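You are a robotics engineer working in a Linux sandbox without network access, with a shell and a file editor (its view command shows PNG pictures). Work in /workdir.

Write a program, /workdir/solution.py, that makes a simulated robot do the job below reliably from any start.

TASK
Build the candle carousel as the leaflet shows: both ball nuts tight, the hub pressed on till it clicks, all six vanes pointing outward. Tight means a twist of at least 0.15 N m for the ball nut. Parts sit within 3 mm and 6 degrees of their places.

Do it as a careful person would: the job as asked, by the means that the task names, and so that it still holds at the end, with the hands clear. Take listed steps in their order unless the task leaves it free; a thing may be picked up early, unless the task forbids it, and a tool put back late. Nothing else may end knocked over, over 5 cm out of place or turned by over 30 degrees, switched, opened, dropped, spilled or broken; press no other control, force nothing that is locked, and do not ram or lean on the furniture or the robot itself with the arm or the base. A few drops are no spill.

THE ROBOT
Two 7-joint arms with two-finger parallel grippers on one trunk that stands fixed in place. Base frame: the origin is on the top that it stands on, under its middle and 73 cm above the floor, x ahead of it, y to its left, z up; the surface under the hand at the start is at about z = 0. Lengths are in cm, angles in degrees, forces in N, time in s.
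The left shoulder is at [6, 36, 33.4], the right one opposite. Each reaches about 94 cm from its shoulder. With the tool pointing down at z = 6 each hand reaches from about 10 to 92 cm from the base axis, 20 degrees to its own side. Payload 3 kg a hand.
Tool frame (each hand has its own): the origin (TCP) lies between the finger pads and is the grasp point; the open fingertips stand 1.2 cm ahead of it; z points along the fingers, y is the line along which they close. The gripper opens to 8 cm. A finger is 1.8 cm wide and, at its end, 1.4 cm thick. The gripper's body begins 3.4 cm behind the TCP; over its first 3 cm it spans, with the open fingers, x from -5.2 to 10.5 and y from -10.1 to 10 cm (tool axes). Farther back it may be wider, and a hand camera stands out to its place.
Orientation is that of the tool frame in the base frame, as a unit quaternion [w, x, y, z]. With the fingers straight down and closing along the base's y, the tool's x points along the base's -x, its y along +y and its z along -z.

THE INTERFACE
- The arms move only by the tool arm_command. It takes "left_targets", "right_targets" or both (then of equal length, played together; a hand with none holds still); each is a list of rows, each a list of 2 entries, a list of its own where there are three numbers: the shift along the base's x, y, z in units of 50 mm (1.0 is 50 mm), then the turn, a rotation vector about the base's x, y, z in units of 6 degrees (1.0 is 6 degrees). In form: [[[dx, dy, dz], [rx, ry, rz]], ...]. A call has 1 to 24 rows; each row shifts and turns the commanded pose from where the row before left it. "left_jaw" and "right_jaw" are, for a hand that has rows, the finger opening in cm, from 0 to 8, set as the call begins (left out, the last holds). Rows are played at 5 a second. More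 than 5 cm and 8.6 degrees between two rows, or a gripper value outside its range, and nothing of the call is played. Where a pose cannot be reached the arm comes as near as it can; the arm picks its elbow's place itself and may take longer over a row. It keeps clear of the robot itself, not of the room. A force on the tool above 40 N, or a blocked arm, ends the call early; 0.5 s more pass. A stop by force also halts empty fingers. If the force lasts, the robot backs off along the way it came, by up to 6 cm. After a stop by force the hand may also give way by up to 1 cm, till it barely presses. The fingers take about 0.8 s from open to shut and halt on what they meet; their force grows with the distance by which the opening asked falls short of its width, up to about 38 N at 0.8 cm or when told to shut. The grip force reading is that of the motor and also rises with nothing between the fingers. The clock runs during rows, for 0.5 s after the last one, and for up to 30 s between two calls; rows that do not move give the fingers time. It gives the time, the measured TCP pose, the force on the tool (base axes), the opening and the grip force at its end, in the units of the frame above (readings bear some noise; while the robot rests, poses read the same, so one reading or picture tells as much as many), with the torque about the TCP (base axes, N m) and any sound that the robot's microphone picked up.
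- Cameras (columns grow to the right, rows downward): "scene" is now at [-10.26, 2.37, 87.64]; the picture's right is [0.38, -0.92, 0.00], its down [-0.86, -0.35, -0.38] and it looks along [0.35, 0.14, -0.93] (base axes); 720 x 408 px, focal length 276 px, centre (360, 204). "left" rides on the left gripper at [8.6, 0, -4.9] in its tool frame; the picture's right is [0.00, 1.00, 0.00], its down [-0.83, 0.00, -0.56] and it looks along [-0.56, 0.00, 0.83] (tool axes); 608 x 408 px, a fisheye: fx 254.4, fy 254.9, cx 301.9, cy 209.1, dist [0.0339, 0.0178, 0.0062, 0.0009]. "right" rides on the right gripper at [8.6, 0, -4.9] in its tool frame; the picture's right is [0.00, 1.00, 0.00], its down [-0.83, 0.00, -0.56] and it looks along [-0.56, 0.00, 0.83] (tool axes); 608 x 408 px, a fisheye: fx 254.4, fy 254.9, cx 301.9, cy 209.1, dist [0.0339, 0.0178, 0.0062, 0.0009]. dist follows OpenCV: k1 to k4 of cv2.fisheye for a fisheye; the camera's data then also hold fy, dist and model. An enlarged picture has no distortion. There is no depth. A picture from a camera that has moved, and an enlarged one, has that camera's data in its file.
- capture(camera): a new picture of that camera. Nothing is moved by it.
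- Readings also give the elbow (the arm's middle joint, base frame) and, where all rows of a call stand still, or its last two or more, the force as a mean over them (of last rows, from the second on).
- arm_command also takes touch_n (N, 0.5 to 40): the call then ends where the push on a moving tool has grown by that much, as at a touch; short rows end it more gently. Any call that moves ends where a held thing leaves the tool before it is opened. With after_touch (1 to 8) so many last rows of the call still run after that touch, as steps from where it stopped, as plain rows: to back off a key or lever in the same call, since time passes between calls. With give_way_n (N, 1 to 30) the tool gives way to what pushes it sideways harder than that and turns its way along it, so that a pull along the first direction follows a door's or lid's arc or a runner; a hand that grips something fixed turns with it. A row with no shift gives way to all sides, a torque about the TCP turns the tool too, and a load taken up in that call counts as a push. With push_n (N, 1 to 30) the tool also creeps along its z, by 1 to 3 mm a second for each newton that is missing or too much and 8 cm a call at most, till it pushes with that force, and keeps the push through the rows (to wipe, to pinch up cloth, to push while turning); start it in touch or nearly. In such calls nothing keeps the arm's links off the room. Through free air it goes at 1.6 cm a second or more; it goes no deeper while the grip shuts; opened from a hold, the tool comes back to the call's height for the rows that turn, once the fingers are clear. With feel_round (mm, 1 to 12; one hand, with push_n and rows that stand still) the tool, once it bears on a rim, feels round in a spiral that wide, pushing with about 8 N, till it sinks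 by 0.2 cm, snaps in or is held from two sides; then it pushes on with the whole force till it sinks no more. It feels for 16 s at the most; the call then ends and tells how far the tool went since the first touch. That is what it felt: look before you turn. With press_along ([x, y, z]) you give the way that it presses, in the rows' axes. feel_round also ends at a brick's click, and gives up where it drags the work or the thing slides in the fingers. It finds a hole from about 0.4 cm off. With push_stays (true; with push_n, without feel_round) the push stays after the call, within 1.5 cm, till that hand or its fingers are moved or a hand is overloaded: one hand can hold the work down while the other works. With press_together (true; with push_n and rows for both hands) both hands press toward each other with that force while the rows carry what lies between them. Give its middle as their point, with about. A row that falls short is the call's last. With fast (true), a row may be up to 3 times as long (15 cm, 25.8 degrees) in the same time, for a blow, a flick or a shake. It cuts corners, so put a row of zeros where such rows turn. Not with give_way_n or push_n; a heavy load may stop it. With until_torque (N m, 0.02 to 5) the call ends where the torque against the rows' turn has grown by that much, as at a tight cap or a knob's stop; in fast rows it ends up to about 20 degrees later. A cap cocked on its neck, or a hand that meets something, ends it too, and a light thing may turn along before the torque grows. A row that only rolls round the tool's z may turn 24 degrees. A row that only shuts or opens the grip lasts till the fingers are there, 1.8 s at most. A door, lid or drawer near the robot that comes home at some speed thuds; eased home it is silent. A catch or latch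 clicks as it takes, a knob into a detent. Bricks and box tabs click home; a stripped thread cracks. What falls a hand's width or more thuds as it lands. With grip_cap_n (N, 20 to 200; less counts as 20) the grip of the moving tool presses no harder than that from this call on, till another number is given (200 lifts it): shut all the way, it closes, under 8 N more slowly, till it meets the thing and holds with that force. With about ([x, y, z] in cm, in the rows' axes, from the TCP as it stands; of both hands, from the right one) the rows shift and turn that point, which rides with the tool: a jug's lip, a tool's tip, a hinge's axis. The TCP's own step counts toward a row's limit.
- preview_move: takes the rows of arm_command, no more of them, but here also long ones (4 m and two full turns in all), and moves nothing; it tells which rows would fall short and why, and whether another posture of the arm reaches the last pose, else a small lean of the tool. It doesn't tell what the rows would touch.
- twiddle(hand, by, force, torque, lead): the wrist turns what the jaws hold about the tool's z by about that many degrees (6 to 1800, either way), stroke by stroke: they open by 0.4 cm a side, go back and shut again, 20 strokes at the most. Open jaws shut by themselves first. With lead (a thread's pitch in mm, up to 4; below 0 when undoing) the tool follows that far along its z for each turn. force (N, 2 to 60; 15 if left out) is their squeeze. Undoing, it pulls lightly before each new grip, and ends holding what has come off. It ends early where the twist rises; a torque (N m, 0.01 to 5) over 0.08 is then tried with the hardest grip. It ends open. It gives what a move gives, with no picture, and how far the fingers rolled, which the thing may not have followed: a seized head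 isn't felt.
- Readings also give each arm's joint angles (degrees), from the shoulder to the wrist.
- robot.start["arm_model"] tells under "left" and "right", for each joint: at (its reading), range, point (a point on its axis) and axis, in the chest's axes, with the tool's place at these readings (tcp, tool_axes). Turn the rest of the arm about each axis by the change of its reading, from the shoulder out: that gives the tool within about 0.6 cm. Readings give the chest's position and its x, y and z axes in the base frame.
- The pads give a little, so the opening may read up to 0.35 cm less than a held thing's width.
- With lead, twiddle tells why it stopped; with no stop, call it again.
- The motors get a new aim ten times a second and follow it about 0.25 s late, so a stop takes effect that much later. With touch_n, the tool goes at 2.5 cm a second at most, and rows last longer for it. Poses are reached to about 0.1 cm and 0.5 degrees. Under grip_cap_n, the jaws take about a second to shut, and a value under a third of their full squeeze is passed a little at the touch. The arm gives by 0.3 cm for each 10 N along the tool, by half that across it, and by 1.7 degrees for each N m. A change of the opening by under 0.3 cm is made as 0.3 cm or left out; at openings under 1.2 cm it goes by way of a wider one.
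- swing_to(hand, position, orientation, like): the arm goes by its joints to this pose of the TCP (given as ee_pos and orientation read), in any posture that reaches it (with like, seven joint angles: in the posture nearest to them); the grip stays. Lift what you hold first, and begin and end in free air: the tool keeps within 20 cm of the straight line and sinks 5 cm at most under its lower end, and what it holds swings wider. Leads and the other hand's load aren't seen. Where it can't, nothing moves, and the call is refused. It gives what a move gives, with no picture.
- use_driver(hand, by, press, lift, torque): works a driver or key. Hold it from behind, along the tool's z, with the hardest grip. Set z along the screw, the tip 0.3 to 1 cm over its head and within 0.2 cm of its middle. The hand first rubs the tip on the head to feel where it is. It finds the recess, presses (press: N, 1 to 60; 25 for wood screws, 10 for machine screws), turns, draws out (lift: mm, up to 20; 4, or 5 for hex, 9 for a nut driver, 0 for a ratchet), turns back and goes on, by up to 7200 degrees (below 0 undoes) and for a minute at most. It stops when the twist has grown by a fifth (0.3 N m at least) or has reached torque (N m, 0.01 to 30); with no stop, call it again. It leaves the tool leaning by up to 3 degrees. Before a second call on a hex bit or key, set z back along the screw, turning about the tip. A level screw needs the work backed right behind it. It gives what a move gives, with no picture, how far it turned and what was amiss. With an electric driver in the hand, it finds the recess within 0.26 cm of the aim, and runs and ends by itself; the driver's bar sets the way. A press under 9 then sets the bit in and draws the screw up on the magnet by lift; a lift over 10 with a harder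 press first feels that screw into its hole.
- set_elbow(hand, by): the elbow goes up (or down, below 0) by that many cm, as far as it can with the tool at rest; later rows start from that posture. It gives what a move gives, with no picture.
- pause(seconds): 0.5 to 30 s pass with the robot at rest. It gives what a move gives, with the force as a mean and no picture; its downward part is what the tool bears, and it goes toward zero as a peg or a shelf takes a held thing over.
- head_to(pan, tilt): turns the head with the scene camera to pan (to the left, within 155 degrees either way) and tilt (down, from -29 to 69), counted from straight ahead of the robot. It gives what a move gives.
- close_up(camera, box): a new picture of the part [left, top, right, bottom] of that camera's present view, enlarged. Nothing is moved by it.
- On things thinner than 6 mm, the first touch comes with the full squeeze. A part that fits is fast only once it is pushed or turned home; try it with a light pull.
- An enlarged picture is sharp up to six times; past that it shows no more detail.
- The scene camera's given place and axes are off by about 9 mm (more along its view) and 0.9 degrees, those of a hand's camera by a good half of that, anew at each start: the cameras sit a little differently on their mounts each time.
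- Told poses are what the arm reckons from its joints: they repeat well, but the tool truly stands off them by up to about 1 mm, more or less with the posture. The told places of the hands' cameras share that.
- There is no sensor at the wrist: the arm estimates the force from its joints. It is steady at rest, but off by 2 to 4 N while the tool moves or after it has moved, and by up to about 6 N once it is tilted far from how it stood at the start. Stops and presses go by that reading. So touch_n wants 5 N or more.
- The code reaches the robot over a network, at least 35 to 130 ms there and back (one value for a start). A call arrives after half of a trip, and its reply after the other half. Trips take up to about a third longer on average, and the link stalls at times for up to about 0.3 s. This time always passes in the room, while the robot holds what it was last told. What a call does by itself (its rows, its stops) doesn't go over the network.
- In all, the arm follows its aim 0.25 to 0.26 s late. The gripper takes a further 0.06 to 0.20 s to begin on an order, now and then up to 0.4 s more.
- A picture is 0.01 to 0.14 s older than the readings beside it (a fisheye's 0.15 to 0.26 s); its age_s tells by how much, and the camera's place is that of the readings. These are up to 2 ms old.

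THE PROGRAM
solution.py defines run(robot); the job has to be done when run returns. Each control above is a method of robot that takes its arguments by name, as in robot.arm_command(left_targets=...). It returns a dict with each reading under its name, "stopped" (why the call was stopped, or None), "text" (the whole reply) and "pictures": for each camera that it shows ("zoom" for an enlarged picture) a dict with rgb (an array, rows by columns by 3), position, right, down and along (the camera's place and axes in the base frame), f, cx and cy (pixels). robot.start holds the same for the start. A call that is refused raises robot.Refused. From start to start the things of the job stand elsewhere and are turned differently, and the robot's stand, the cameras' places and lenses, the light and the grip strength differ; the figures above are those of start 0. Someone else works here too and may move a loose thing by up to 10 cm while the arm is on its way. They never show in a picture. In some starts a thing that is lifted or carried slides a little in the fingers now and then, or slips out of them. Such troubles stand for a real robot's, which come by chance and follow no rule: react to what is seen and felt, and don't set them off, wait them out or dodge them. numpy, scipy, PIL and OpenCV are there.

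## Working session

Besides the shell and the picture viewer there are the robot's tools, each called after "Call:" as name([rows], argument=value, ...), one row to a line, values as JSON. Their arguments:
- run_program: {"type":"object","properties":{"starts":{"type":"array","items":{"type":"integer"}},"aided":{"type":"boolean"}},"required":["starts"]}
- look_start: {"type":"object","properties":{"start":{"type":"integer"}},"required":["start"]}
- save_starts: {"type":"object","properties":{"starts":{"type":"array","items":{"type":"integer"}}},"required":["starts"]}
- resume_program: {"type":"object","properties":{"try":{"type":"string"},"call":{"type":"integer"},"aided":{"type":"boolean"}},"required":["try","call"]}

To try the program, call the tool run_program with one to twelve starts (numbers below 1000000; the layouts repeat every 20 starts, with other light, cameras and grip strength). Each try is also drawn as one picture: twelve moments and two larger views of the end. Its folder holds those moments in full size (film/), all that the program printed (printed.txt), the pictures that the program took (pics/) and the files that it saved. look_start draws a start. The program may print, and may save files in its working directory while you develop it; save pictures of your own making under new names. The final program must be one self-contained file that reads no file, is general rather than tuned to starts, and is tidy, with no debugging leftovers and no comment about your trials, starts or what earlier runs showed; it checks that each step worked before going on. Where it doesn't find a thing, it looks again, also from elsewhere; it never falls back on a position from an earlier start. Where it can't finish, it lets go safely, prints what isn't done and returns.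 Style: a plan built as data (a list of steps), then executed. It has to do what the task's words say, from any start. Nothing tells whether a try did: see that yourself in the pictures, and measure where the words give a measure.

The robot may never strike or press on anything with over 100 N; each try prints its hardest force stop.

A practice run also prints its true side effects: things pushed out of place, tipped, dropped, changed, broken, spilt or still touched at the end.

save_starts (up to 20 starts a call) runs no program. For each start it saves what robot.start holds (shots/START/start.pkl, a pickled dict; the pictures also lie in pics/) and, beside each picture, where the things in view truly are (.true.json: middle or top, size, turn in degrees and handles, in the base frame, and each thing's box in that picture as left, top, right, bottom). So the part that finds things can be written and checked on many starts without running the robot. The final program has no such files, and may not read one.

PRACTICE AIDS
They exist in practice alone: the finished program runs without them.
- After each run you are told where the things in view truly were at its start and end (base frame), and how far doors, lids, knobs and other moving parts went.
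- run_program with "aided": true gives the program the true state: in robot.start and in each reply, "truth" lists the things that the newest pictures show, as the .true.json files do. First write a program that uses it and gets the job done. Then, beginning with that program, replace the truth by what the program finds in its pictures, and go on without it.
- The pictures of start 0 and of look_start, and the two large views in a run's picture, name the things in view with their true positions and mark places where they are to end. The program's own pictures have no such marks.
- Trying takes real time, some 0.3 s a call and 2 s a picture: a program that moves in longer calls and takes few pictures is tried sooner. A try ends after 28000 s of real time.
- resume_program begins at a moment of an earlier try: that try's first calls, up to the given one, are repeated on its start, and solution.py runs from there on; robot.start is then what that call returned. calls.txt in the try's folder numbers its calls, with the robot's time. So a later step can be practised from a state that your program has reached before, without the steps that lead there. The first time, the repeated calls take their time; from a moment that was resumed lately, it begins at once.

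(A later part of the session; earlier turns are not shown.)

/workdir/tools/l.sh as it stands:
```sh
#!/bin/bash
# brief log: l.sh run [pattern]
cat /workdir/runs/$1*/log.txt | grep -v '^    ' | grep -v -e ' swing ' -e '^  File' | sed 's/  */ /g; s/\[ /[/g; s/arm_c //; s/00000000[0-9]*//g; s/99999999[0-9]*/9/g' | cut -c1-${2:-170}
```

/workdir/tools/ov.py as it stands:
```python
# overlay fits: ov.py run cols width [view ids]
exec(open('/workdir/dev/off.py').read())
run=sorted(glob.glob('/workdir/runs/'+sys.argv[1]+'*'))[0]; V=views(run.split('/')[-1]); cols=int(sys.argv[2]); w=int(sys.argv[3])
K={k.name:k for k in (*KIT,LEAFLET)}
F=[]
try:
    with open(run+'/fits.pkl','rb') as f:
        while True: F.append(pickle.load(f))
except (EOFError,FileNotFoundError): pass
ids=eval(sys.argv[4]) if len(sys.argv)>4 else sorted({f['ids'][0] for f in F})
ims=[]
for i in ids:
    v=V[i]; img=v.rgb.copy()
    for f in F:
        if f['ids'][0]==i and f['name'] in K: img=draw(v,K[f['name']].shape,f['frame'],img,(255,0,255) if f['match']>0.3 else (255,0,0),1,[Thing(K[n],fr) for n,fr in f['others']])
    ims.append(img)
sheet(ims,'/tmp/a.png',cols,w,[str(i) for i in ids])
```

```bash
cd /workdir; tools/l.sh 015_start3 200 | sed -n '/STATE 4/,/WAY tree .38.99/p' | grep -v found; grep -h '#66' runs/015_start4/log.txt | cut -c1-100; grep -n "^66\|^65" runs/015_start4/calls.txt; ls runs/015_start4 | head -30
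```

```text
STATE 4 call 158 real 345
WAY turntable [42.47 -12.95 0.36] right tilt 0.0 yaws -134 -141 cost 0.11 0.0 0.0 [33. -9. -0. 149. -0. 40. -193.] [58. 1. 1. 139. 0. 40. -161.] cpu 0.2
 #159 r 2 {'right_jaw': 3.0} t 240.2 [21.52 -31.56 35.31] F [-1. -0.3 -0.5] g 3.0 
 fit turntable [42] m 0.93 [42.51 -12.9 0.38] d [0.04 0.05 0.02] [-0.1 0.1 -0.4] lean 0.08
 #165 r 1 t 248.1 [42.47 -12.95 21.25] F [-1.8 0.7 0.1] g 3.0 
 #166 r 12 {'touch_n': 8} t 251.1 [42.6 -12.77 16.72] F [-1.1 0.9 2.2] g 3.0 
 fit turntable [43, 42] m 0.91 [42.53 -12.91 0.37] d [0.03 -0.01 -0.01] [-0. -0. -0.1] lean 0.08
 #168 r 3 t 252.7 [42.54 -12.94 16.7 ] F [-0.6 1.7 1.4] g 3.0 
 #169 r 2 {'right_jaw': 0.0} t 254.1 [42.54 -12.94 16.7 ] F [-0.7 1.7 1.4] g 0.55 
 #170 r 6 t 255.9 [42.52 -12.94 21.18] F [-0.3 -0.3 -2.1] g 0.55 
 fit turntable [44] m 0.92 [42.43 -12.91 4.78] d [-0.09 0. -0.07] [-0.2 0.4 -0.1] lean 0.54
 fit turntable [45] m 0.84 [31.59 5.41 3.82] d [0.01 0.06 0.01] [0.1 0.1 -0.2] lean 0.32
 fit foot [45] m 0.8 [31.52 5.37 -0.06] d [-0.03 0.05 0.04] [0.1 -0. -0.2] lean 0.11
 #177 r 4 t 263.9 [31.46 5.21 18.74] F [-0.9 1.9 1.7] g 0.55 
 fit turntable [46] m 0.91 [31.46 5.37 2.36] d [-0.03 -0.03 -0. ] [-0.1 0. 0.1] lean 0.37
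 fit foot [46, 45] m 0.82 [31.52 5.38 -0.05] d [0.01 0.02 0.02] [0. 0. 0.] lean 0.13
 #179 r 3 t 265.5 [31.44 5.19 18.63] F [-1.1 0.8 0.7] g 0.55 
 #180 r 3 t 266.7 [31.44 5.29 18.58] F [-1.5 0.3 0.4] g 0.55 
 #181 r 3 t 267.9 [31.47 5.2 18.55] F [-1.6 1.3 0.8] g 0.55 
 #182 r 8 {'touch_n': 7} t 270.2 [31.49 5.29 17.85] F [-2.5 0.8 0.6] g 0.55 
 #183 r 8 {'touch_n': 7} t 272.4 [31.45 5.25 17.08] F [-2.5 -0.7 -0.3] g 0.55 
 #184 r 2 {'right_jaw': 1.4} t 273.6 [31.47 5.22 17.07] F [-3. -0.4 0.1] g 1.46 
 #185 r 5 t 275.2 [31.44 5.21 21.52] F [-2.1 0.3 -0.6] g 1.46 
 fit turntable [47] m 0.87 [31.61 5.44 0.64] d [0.02 0.02 -0.05] [0.1 -0.1 0.4] lean 0.41
STATE 5 call 186 real 401
WAY tree [39. -28.15 0.37] right tilt -55 yaws -75 -21 cost 3.06 1.59 0.93 [-12. 13. 4. 150. 57. 62. 18.] [33. 33. 7. 117. 46. 70. 29.] cpu 1.44
 #187 r 2 {'right_jaw': 3.9} t 278.3 [31.43 5.21 21.51] F [-2. 0.3 -0.6] g 3.85 
 fit tree [48] m 0.58 [39.01 -28.24 0.39] d [0.01 -0.1 0.02] [0. 0. -0.] lean 0.02
 #194 r 1 t 287.7 [39.05 -28.57 9.29] F [-1.3 1.2 2.1] g 3.85 
 #195 r 16 {'touch_n': 8} t 291.5 [39.13 -28.58 2.64] F [-0.3 -0.3 3.4] g 3.85 
 fit tree [49, 48] m 0.62 [39. -28.25 0.44] d [-0.01 -0.01 0.05] [-0. -0.1 -0. ] lean 0.16
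 #197 r 3 t 293.0 [39.13 -28.58 2.76] F [-0.8 0.5 3. ] g 3.85 
 #198 r 2 {'right_jaw': 0.0} t 294.2 [39.15 -28.57 2.76] F [1.3 1.9 3.4] g 3.72 
 #200 r 10 t 296.9 [39.02 -28.54 21.99] F [-1.1 -0.2 0.3] g 2.37 
 fit tree [50, 51] m 0.58 [38.98 -22.79 0.3 ] d [-0.01 -0.19 -0.04] [0. -0. 0.] lean 0.05
 fit hub [51, 50] m 0.41 [48.94 -26.87 -0. ] d [0.25 -0.05 0.01] [-0. -0. 0.] lean 0.01
 fit pillar [50] m 0.81 [33.59 -10.81 0.01] d [-0.03 -0.03 -0.01] [0.1 0. -0. ] lean 0.03
 fit pillar [50, 51] m 0.75 [28.91 -15.87 -0.01] d [-0.03 -0.03 -0.01] [0. 0. 0.] lean 0.04
 fit ball nut [50, 51] m 0.99 [29.03 -22.95 -0.08] d [-0.01 -0.07 -0.02] [0. 0. 0.] lean 0.01
 fit ball nut [50, 51] m 0.98 [33.34 -29.72 -0.1 ] d [-0.01 -0.05 -0.01] [0. 0. 0.] lean 0.01
 fit tealight [50, 51] m 0.78 [22.14 -30.42 0.04] d [-0. -0.03 0. ] [0. 0. -0.] lean 0.02
 fit tree [50, 51] m 0.58 [38.98 -22.79 0.3 ] d [-0.01 -0.19 -0.04] [0. -0. 0.] lean 0.05
 fit hub [51, 50, 52] m 0.41 [48.95 -26.84 -0.01] d [0.26 -0.02 0. ] [-0. -0. 0.] lean 0.01
 fit pillar [50, 52] m 0.5 [33.58 -10.8 0. ] d [-0.03 -0.02 -0.02] [0.1 0. -0. ] lean 0.02
 fit pillar [50, 52, 51] m 0.74 [28.91 -15.87 -0. ] d [-0.02 -0.03 -0. ] [0. 0. 0.] lean 0.04
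 fit ball nut [50, 52, 51] m 0.97 [29.03 -22.94 -0.08] d [-0.01 -0.06 -0.02] [0. -0. 0.] lean 0.0
 fit ball nut [50, 51, 52] m 0.93 [33.35 -29.72 -0.1 ] d [-0. -0.04 -0.01] [0. -0. 0.] lean 0.0
 fit tealight [52, 50, 51] m 0.84 [22.13 -30.41 0.03] d [-0.01 -0.02 -0.01] [-0. 0. 0.] lean 0.03
 fit tree [53, 50, 51] m 0.66 [38.99 -22.73 0.3 ] d [-0. -0.13 -0.04] [0. -0. -0.] lean 0.04
 fit hub [53, 51, 50] m 0.36 [48.48 -26.82 -0.02] d [-0.21 -0. -0.01] [0. -0. -0.] lean 0.01
 fit pillar [53, 50, 52] m 0.59 [33.57 -10.82 0.02] d [-0.05 -0.04 -0. ] [0. 0. 0.] lean 0.01
 fit pillar [53, 50, 52] m 0.7 [28.9 -15.9 0.01] d [-0.03 -0.06 0.01] [0. 0. 0.] lean 0.02
 fit ball nut [50, 53, 52] m 0.98 [29.03 -22.97 -0.05] d [-0.02 -0.09 0.01] [0. 0. -0.] lean 0.01
 fit ball nut [50, 51, 53] m 0.98 [33.33 -29.73 -0.09] d [-0.02 -0.05 -0. ] [-0. 0. 0.] lean 0.01
 fit tealight [52, 50, 51] m 0.84 [22.13 -30.41 0.03] d [-0.01 -0.02 -0.01] [-0. 0. 0.] lean 0.03
 fit tree [53, 50, 51] m 0.66 [38.99 -22.73 0.3 ] d [-0. -0.13 -0.04] [0. -0. -0.] lean 0.04
 fit pillar [53, 50, 52] m 0.59 [33.57 -10.82 0.02] d [-0.05 -0.04 -0. ] [0. 0. 0.] lean 0.01
 fit pillar [53, 50, 52] m 0.7 [28.9 -15.9 0.01] d [-0.03 -0.06 0.01] [0. 0. 0.] lean 0.02
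 fit ball nut [50, 53, 52] m 0.98 [29.03 -22.97 -0.05] d [-0.02 -0.09 0.01] [0. 0. -0.] lean 0.01
 fit ball nut [50, 51, 53] m 0.98 [33.33 -29.73 -0.09] d [-0.02 -0.05 -0. ] [-0. 0. 0.] lean 0.01
 fit tealight [52, 50, 51] m 0.84 [22.13 -30.41 0.03] d [-0.01 -0.02 -0.01] [-0. 0. 0.] lean 0.03
 fit hub [53, 51, 50] m 0.63 [49.73 -28.18 0.02] d [-0.01 -0. 0.01] [-0. -0. 0.] lean 0.03
 fit tree [53, 50, 51] m 0.66 [38.99 -22.73 0.3 ] d [-0. -0.13 -0.04] [0. -0. -0.] lean 0.04
 fit pillar [53, 50, 52] m 0.59 [33.57 -10.82 0.02] d [-0.05 -0.04 -0. ] [0. 0. 0.] lean 0.01
 fit pillar [53, 50, 52] m 0.7 [28.9 -15.9 0.01] d [-0.03 -0.06 0.01] [0. 0. 0.] lean 0.02
 fit ball nut [50, 53, 52] m 0.98 [29.03 -22.97 -0.05] d [-0.02 -0.09 0.01] [0. 0. -0.] lean 0.01
 fit ball nut [50, 51, 53] m 0.98 [33.33 -29.73 -0.09] d [-0.02 -0.05 -0. ] [-0. 0. 0.] lean 0.01
 fit tealight [52, 50, 51] m 0.84 [22.13 -30.41 0.03] d [-0.01 -0.02 -0.01] [-0. 0. 0.] lean 0.03
 fit hub [53, 51, 50] m 0.63 [49.73 -28.18 0.02] d [-0.01 -0. 0.01] [-0. -0. 0.] lean 0.03
WAY tree [38.99 -22.59 0.34] right tilt -55 yaws -45 -21 cost 3.0 1.56 0.93 [0. 19. 4. 139. 40. 70. 18.] [33. 33. 7. 117. 46. 70. 29.] cpu 1.33
  #66 arm_c l 2 {'left_jaw': 4.6} t 89.8 [36.36  8.18  3.23] F [-0.2  0.2 -0.1] g 4.64 in row 1 (lef
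65:65 89.0 s arm_command
66:66 89.8 s arm_command
calls.txt
film
film.png
fits.pkl
log.txt
pics
printed.txt
shots.pkl
solution.py
state_0.pkl
state_1.pkl
```

```bash
cd /workdir; python3 tools/ov.py 015_start3 3 560 '[48,49,47]'
```

```text
(no output)
```

View /tmp/a.png

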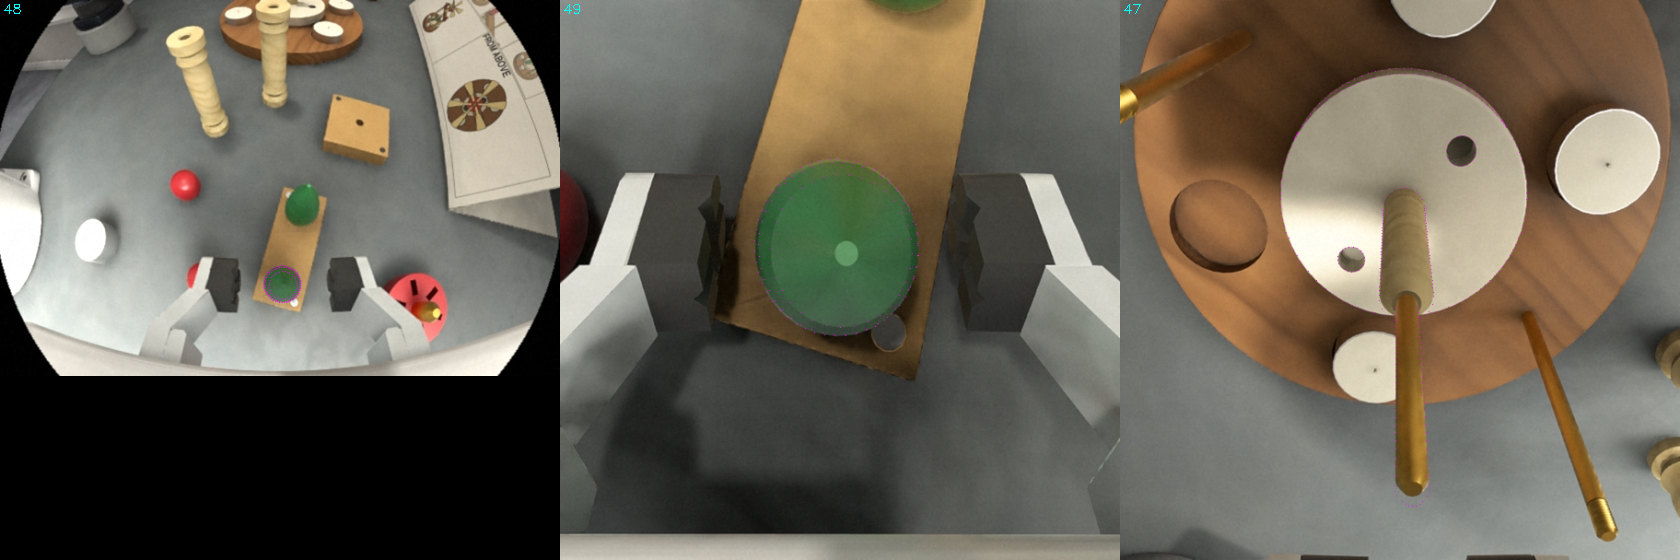

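```bash
cd /workdir; ls; wc -l src/*.py dev/*.py tools/*; cat src/00_head.py src/10_kit.py
```

```text
__pycache__
dev
log.txt
pics
runs
shots
solution.py
src
start0
tools
    95 src/00_head.py
   253 src/10_kit.py
   215 src/20_vision.py
   139 src/25_find.py
    27 src/27_cal.py
    55 src/30_kin.py
   304 src/40_arm.py
   144 src/50_cell.py
   233 src/60_work.py
    27 src/70_plan.py
    60 dev/ba.py
    25 dev/ba1.py
    25 dev/ba2.py
     9 dev/ba3.py
    24 dev/ba4.py
    16 dev/c1.py
    20 dev/e1.py
    33 dev/e2.py
    37 dev/e3.py
    27 dev/e4.py
    18 dev/e5.py
    25 dev/e6.py
    10 dev/e7.py
    20 dev/e8.py
    10 dev/e9.py
    18 dev/f1.py
    80 dev/hooks.py
    18 dev/k1.py
    17 dev/k2.py
    76 dev/lib0.py
    70 dev/off.py
    10 tools/b.sh
     3 tools/l.sh
    11 tools/mont.py
    17 tools/ov.py
    21 tools/sh.py
    10 tools/sheet.py
     8 tools/v.py
  2210 total
"""Builds the candle carousel of the leaflet with two arms and their hand cameras.

Lengths are in cm, angles in degrees, forces in N. Poses are 4 x 4 matrices in the base frame.
The kit is described once as solids; these give the edges that are fitted to the pictures and
the points that the hands keep clear of. PLAN, at the end, lists the leaflet's steps.
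"""
import itertools
from dataclasses import dataclass, field

import cv2
import numpy as np
from scipy.sparse.csgraph import dijkstra
from scipy.spatial import cKDTree
from scipy.spatial.transform import Rotation


class Failed(Exception):
    """A step, or one attempt at it, did not work."""


# ---------------------------------------------------------------------------- geometry

X, Y, Z = np.eye(3)


def unit(v):
    return v / (np.linalg.norm(v, axis=-1, keepdims=True) + 1e-12)


def norm(v):
    return np.linalg.norm(v, axis=-1)


def turn(vector):
    return Rotation.from_rotvec(np.asarray(vector, float), degrees=True).as_matrix()


def turn_vector(matrix):
    return Rotation.from_matrix(matrix).as_rotvec(degrees=True)


def pose(position=(0, 0, 0), axes=None):
    result = np.eye(4)
    result[:3, 3] = position
    if axes is not None:
        result[:3, :3] = axes
    return result


def upright(position, yaw=0.0):
    return pose(position, turn(Z * yaw))


def shifted(frame, shift):
    return pose(frame[:3, 3] + shift, frame[:3, :3])


def inverse(frame):
    return pose(-frame[:3, :3].T @ frame[:3, 3], frame[:3, :3].T)


def place(frame, points):
    """Points given in a frame, in the axes that the frame is given in."""
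    return np.asarray(points, float) @ frame[:3, :3].T + frame[:3, 3]


def yaw_of(frame):
    return np.degrees(np.arctan2(frame[1, 0], frame[0, 0]))


def angle_between(a, b):
    return np.degrees(np.arccos(np.clip(np.sum(unit(a) * unit(b), -1), -1, 1)))


def lean_of(frame):
    return angle_between(frame[:3, 2], Z)


def wrap(angle, period=360.0):
    return (angle + period / 2) % period - period / 2


def heading(yaw):
    return np.stack([np.cos(np.radians(yaw)), np.sin(np.radians(yaw)), np.zeros_like(yaw, float)], -1)


def tool_axes(yaw, tilt=0.0):
    """Fingers down, the camera looking toward yaw; a positive tilt swings the fingers that way too."""
    return turn(Z * yaw) @ turn(-Y * tilt) @ np.diag([-1.0, 1.0, -1.0])


def between(a, b, share):
    swing = turn(turn_vector(b[:3, :3] @ a[:3, :3].T) * share)
    return pose(a[:3, 3] + (b[:3, 3] - a[:3, 3]) * share, swing @ a[:3, :3])


# ---------------------------------------------------------------------------- solids

def spaced(a, b, spacing):
    """Points along the line from a to b."""
    a, b = np.asarray(a, float), np.asarray(b, float)
    count = max(1, int(np.ceil(norm(b - a) / spacing)))
    return a + (np.arange(count)[:, None] + 0.5) / count * (b - a)


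def edge_rows(points, tangents, one_face, other_face, sharp):
    """Edge points, one to a row, each with its direction, its two faces' normals and its sharpness."""
    columns = np.broadcast_arrays(points, tangents, one_face, other_face)
    flag = np.full(columns[0].shape[:-1] + (1,), float(sharp))
    return np.concatenate([*columns, flag], -1).reshape(-1, 13)


def around(radius, spacing):
    count = int(np.clip(2 * np.pi * radius / spacing, 16, 160))
    return heading(np.arange(count) * 360.0 / count)


class Turned:
    """A solid turned about an upright axis; the profile lists (radius, height) from the bottom up."""

    def __init__(self, profile, at=(0, 0)):
        self.profile = np.array([(0, profile[0][1]), *profile, (0, profile[-1][1])], float)
        self.frame = pose((*at, 0))
        radius = self.profile[:, 0].max()
        self.bounds = np.array([(-radius, -radius, profile[0][1]), (radius, radius, profile[-1][1])])

    def holds(self, points):
        radii, heights = self.profile[1:-1].T
        radius = np.interp(points[..., 2], heights + 1e-6 * np.arange(len(heights)), radii, left=0, right=0)
        return norm(points[..., :2]) < radius

    def surface(self, spacing):
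        rings = np.vstack([self.profile] + [spaced(a, b, spacing) for a, b in zip(self.profile, self.profile[1:])
                                            if norm(b - a) > spacing])
        counts = np.maximum(1, np.ceil(2 * np.pi * rings[:, 0] / spacing).astype(int) + 2 * (rings[:, 0] > 0))
        return np.vstack([heading(np.arange(n) * 360.0 / n) * r + z * Z for (r, z), n in zip(rings, counts)])

    def edges(self, spacing):
        along = unit(np.diff(self.profile, axis=0))
        rows = []

        def normal(k, outward):
            return outward * along[k, 1] - Z * along[k, 0]

        for k, (radius, height) in enumerate(self.profile[1:-1]):
            out = around(radius, spacing)
            if along[k, 0] * along[k + 1, 1] > along[k, 1] * along[k + 1, 0]:
                rows.append(edge_rows(out * radius + Z * height, np.cross(Z, out), normal(k, out),
                                      normal(k + 1, out), along[k] @ along[k + 1] < 0.3))
        yaws = np.arange(0, 360, 6.0)
        for k in np.flatnonzero(along[:, 1] > 0.1):
            line = spaced(self.profile[k], self.profile[k + 1], spacing)[:, None]
            out = heading(yaws)
            rows.append(edge_rows(out * line[..., :1] + Z * line[..., 1:], out * along[k, 0] + Z * along[k, 1],
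                                  normal(k, heading(yaws - 3)), normal(k, heading(yaws + 3)), False))
        return np.vstack(rows)


class Prism:
    """A convex outline, given anticlockwise, drawn out between two heights of its own frame."""

    def __init__(self, outline, low, high, frame=np.eye(4)):
        self.corners = np.array([(x, y, 0) for x, y in outline], float)
        self.sides = np.roll(self.corners, -1, 0) - self.corners
        self.normals = unit(np.cross(self.sides, Z))
        self.low, self.high, self.frame = low, high, frame
        self.bounds = np.array([self.corners.min(0) + Z * low, self.corners.max(0) + Z * high])

    def holds(self, points):
        within = (points @ self.normals.T < np.sum(self.corners * self.normals, 1)).all(-1)
        return within & (points[..., 2] > self.low) & (points[..., 2] < self.high)

    def surface(self, spacing):
        rim = np.vstack([self.corners] + [spaced(a, a + s, spacing) for a, s in zip(self.corners, self.sides)])
        steps = [np.linspace(a, b, int((b - a) / spacing) + 2) for a, b in self.bounds.T]
        grid = np.array(list(itertools.product(steps[0], steps[1], [(self.low + self.high) / 2])))
        face = grid[self.holds(grid)] * (X + Y)
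        return np.vstack([rim + Z * z for z in steps[2]] + [face + Z * self.high])

    def edges(self, spacing):
        rows = []
        for corner, side, normal, before in zip(self.corners, self.sides, self.normals, np.roll(self.normals, 1, 0)):
            line = spaced(corner, corner + side, spacing)
            rows.append(edge_rows(line + Z * self.high, unit(side), normal, Z, True))
            rows.append(edge_rows(line + Z * self.low, unit(side), normal, -Z, True))
            rows.append(edge_rows(spaced(corner + Z * self.low, corner + Z * self.high, spacing), Z,
                                  before, normal, before @ normal < 0.3))
        return np.vstack(rows)


def block(xs, ys, zs, frame=np.eye(4)):
    return Prism([(xs[0], ys[0]), (xs[1], ys[0]), (xs[1], ys[1]), (xs[0], ys[1])], *zs, frame)


def bore(x, y, z, radius):
    """The mouth of a round hole in a top face."""
    return Turned([(radius, z - 1), (radius, z)], (x, y))


def edges_in_part(solid, spacing):
    rows = solid.edges(spacing)
    rows[:, :12] = (rows[:, :12].reshape(-1, 3) @ solid.frame[:3, :3].T).reshape(-1, 12)
    rows[:, :3] += solid.frame[:3, 3]
    return rows


class Shape:
    """Some solids with holes in their top faces."""

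    def __init__(self, solids, holes=(), grain=0.15, spacing=0.5):
        self.solids, self.holes = solids, holes
        self.cloud = np.vstack([place(s.frame, s.surface(spacing)) for s in solids])
        rows = [edges_in_part(s, grain) for s in solids]
        for hole in holes:
            mouth = edges_in_part(hole, grain * 0.6)
            mouth = mouth[mouth[:, 11] > 0.99]
            mouth[:, 6:9] = Z
            rows.append(mouth)
        self.edges = np.vstack(rows)

    def holds(self, points):
        return np.any([s.holds(place(inverse(s.frame), points)) for s in self.solids], 0)


def boxes_of(solids, frame=np.eye(4)):
    """Each solid's bounding box as (its middle's pose, half its size)."""
    return [(frame @ s.frame @ pose(s.bounds.mean(0)), np.diff(s.bounds, axis=0)[0] / 2) for s in solids]


def hand_shape(gap):
    """The gripper in its tool frame, as (fingers, all behind them)."""
    fingers = []
    for side in (1, -1):
        def across(a, b):
            return sorted((side * (gap / 2 + a), side * (gap / 2 + b)))
        fingers += [Prism([(-0.6, -0.9), (0.9, -0.9), (1.2, -0.55), (1.2, 0.55), (0.9, 0.9), (-0.6, 0.9)],
                          *across(0, 1.4), pose(axes=np.column_stack([Z, X, Y]))),
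                    block((-1, 1), across(0.9, 2.1), (-1.9, -0.6)),
                    block((-1.05, 1.05), across(1.1, 2.7), (-3.3, -1.9))]
    return fingers, HAND_BODY


HAND_BODY = [
    block((-2.1, 2.1), (-10.2, 10.2), (-7, -3.35)),
    block((-2.7, 2.7), (-10.2, 10.2), (-12, -7)),
    block((-5.2, -2), (-1.6, 1.6), (-8.5, -4.4)),
    block((-1.2, 1.2), (-1.3, 1.3), (-2.9, 0.0), pose((8.1, 0, -5.2), turn(Y * -34))),
    block((0, 6.5), (-0.6, 0.6), (-0.6, 0.6), pose((2.3, 0, -9.4), turn(Y * -22))),
    block((-4.2, 4.2), (-4.2, 4.2), (-17, -10.4)),
    block((0, 9), (-2.6, 2.6), (-15, -10.3), upright((0, 0, 0), -135)),
]


# ---------------------------------------------------------------------------- the kit

@dataclass(eq=False)
class Kind:
    """A sort of part. Its frame has z up when built in, with the origin at its lowest point."""
    name: str
    count: int
    colour: str
    shape: Shape
    repeat: float
    stances: list
    top: float = field(init=False)

    def __post_init__(self):
        self.top = self.shape.cloud[:, 2].max()


@dataclass(eq=False)
class Stance:
    """A way of resting: the part's pose over the table, the heights at which to look for it,
    the ways it may face, and how far its height and lean may differ."""
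    frame: np.ndarray
    faces: tuple
    yaws: tuple = (0,)
    lift: float = 0.1
    lean: float = 0.2


@dataclass(eq=False)
class Thing:
    """One part, where it was last seen. Once built in, it rides on its carrier."""
    kind: Kind
    frame: np.ndarray
    carrier: "Thing" = None

    @property
    def position(self):
        return self.frame[:3, 3]

    def cloud(self):
        return place(self.frame, self.kind.shape.cloud)


def standing(height, *faces, **more):
    return Stance(pose(Z * height), faces, **more)


FOOT_TOP, ROD_OFFSET, ROD_TOP = 2.0, 7.8, 14.7
CUPS = [(x, y) for x in (-4.35, 4.35) for y in (-6.21, 6.21)]
DISC_TOP, TREE_OFFSET, TREE_PEG = 3.15, 2.87, 1.0
HUB_TOP, SLOT_OFFSET, VANE_TAB = 1.8, 1.62, 1.5
ROD = [(0.3, FOOT_TOP), (0.3, ROD_TOP - 0.18), (0.2, ROD_TOP)]
BLADE = [(2.5, -0.8), (7.7, -1.75), (8.25, -1.65), (8.55, -1.15), (8.55, 1.15), (8.25, 1.65), (7.7, 1.75), (2.5, 0.8)]

FOOT = Kind("foot", 1, "brown", Shape(
    [Turned([(10.3, 0), (10.3, FOOT_TOP)]), Turned(ROD, (-ROD_OFFSET, 0)), Turned(ROD, (ROD_OFFSET, 0))],
    [bore(0, 0, FOOT_TOP, 0.31)] + [bore(x, y, FOOT_TOP, 1.96) for x, y in CUPS], grain=0.35, spacing=0.6),
    180, [standing(0, FOOT_TOP)])
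TEALIGHT = Kind("tealight", 4, "white", Shape([Turned([(1.895, 0), (1.895, 1.8)])]), 0, [standing(0, 1.8)])
TURNTABLE = Kind("turntable", 1, "white", Shape(
    [Turned([(4.52, DISC_TOP - 1.2), (4.52, DISC_TOP)]),
     Turned([(0.75, DISC_TOP), (0.75, 10.4), (0.42, 10.9), (0.3, 10.9), (0.3, 17.8), (0.17, 18.0)]),
     Turned([(0.15, 0), (0.28, 0.2), (0.28, DISC_TOP - 1.2)])],
    [bore(x, 0, DISC_TOP, 0.52) for x in (-TREE_OFFSET, TREE_OFFSET)], grain=0.25),
    180, [standing(0.35, 0.35 + DISC_TOP)])
TREE = Kind("tree", 2, "green", Shape(
    [Turned([(0.48, 0), (0.48, TREE_PEG), (1.25, TREE_PEG), (1.25, 2.1), (0.88, 3.0), (1.1, 3.0), (0.58, 4.5),
             (0.8, 4.5), (0.1, 6.15)])]),
    0, [standing(0.4, 3.4)])
PILLAR = Kind("pillar", 2, "pale", Shape(
    [Turned([(1.29, 0), (1.29, 0.8), (1.0, 1.2), (1.2, 1.8), (1.0, 2.4), (1.1, 3.5), (1.1, 7.0), (1.0, 8.1),
             (1.2, 8.7), (1.0, 9.3), (1.29, 9.7), (1.29, 10.5)])], [bore(0, 0, 10.5, 0.47)]),
    0, [standing(0, 1, 4, 7, 10.4)])
BEAM = Kind("beam", 1, "brown", Shape(
    [block((-9.25, 9.25), (-1.4, 1.4), (0, 1))], [bore(x, 0, 1, 0.37) for x in (-ROD_OFFSET, 0, ROD_OFFSET)],
    grain=0.25),
    180, [standing(0.5, 1.5, yaws=range(0, 180, 6), lift=0.6, lean=4)])
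NUT = Kind("ball nut", 2, "red", Shape(
    [Turned([(1.0, 0), (1.0, 0.3), (1.2, 0.55), (1.2, 1.55), (1.0, 1.95), (0.5, 2.2)])], grain=0.12),
    0, [standing(0, 1.6)])
HUB = Kind("hub", 1, "red", Shape(
    [Turned([(2.6, 0), (2.6, HUB_TOP)]), Turned([(0.7, HUB_TOP), (0.72, 3.55), (0.3, 4.2)])],
    [block((SLOT_OFFSET - 0.62, SLOT_OFFSET + 0.62), (-0.26, 0.26), (HUB_TOP - 1, HUB_TOP), upright((0, 0, 0), yaw))
     for yaw in range(0, 360, 60)]),
    60, [standing(0, HUB_TOP)])
VANE = Kind("vane", 6, "pale", Shape(
    [block((-0.8, 3.9), (-0.4, 0.4), (VANE_TAB, VANE_TAB + 1.2)),
     Prism(BLADE, -0.1, 0.1, pose(Z * (VANE_TAB + 0.6), turn(X * 30))),
     block((-0.58, 0.58), (-0.23, 0.23), (0, VANE_TAB))], spacing=0.35),
    360, [standing(0.4, 2.8, yaws=range(0, 360, 6))])

LEAFLET = Kind("leaflet", 1, "paper", Shape(
    [Prism([(0, 0), (19, 0), (14.3, 26.4)], -21, 21, pose(axes=turn(X * 90)))], grain=0.8, spacing=1.0),
    360, [standing(0, 0.5, yaws=range(-30, 31, 3))])
LEAFLET_FACE = (pose((7.15, 0, 13.2), turn(Y * 28.5)), np.array([0.2, 21, 15]))
```

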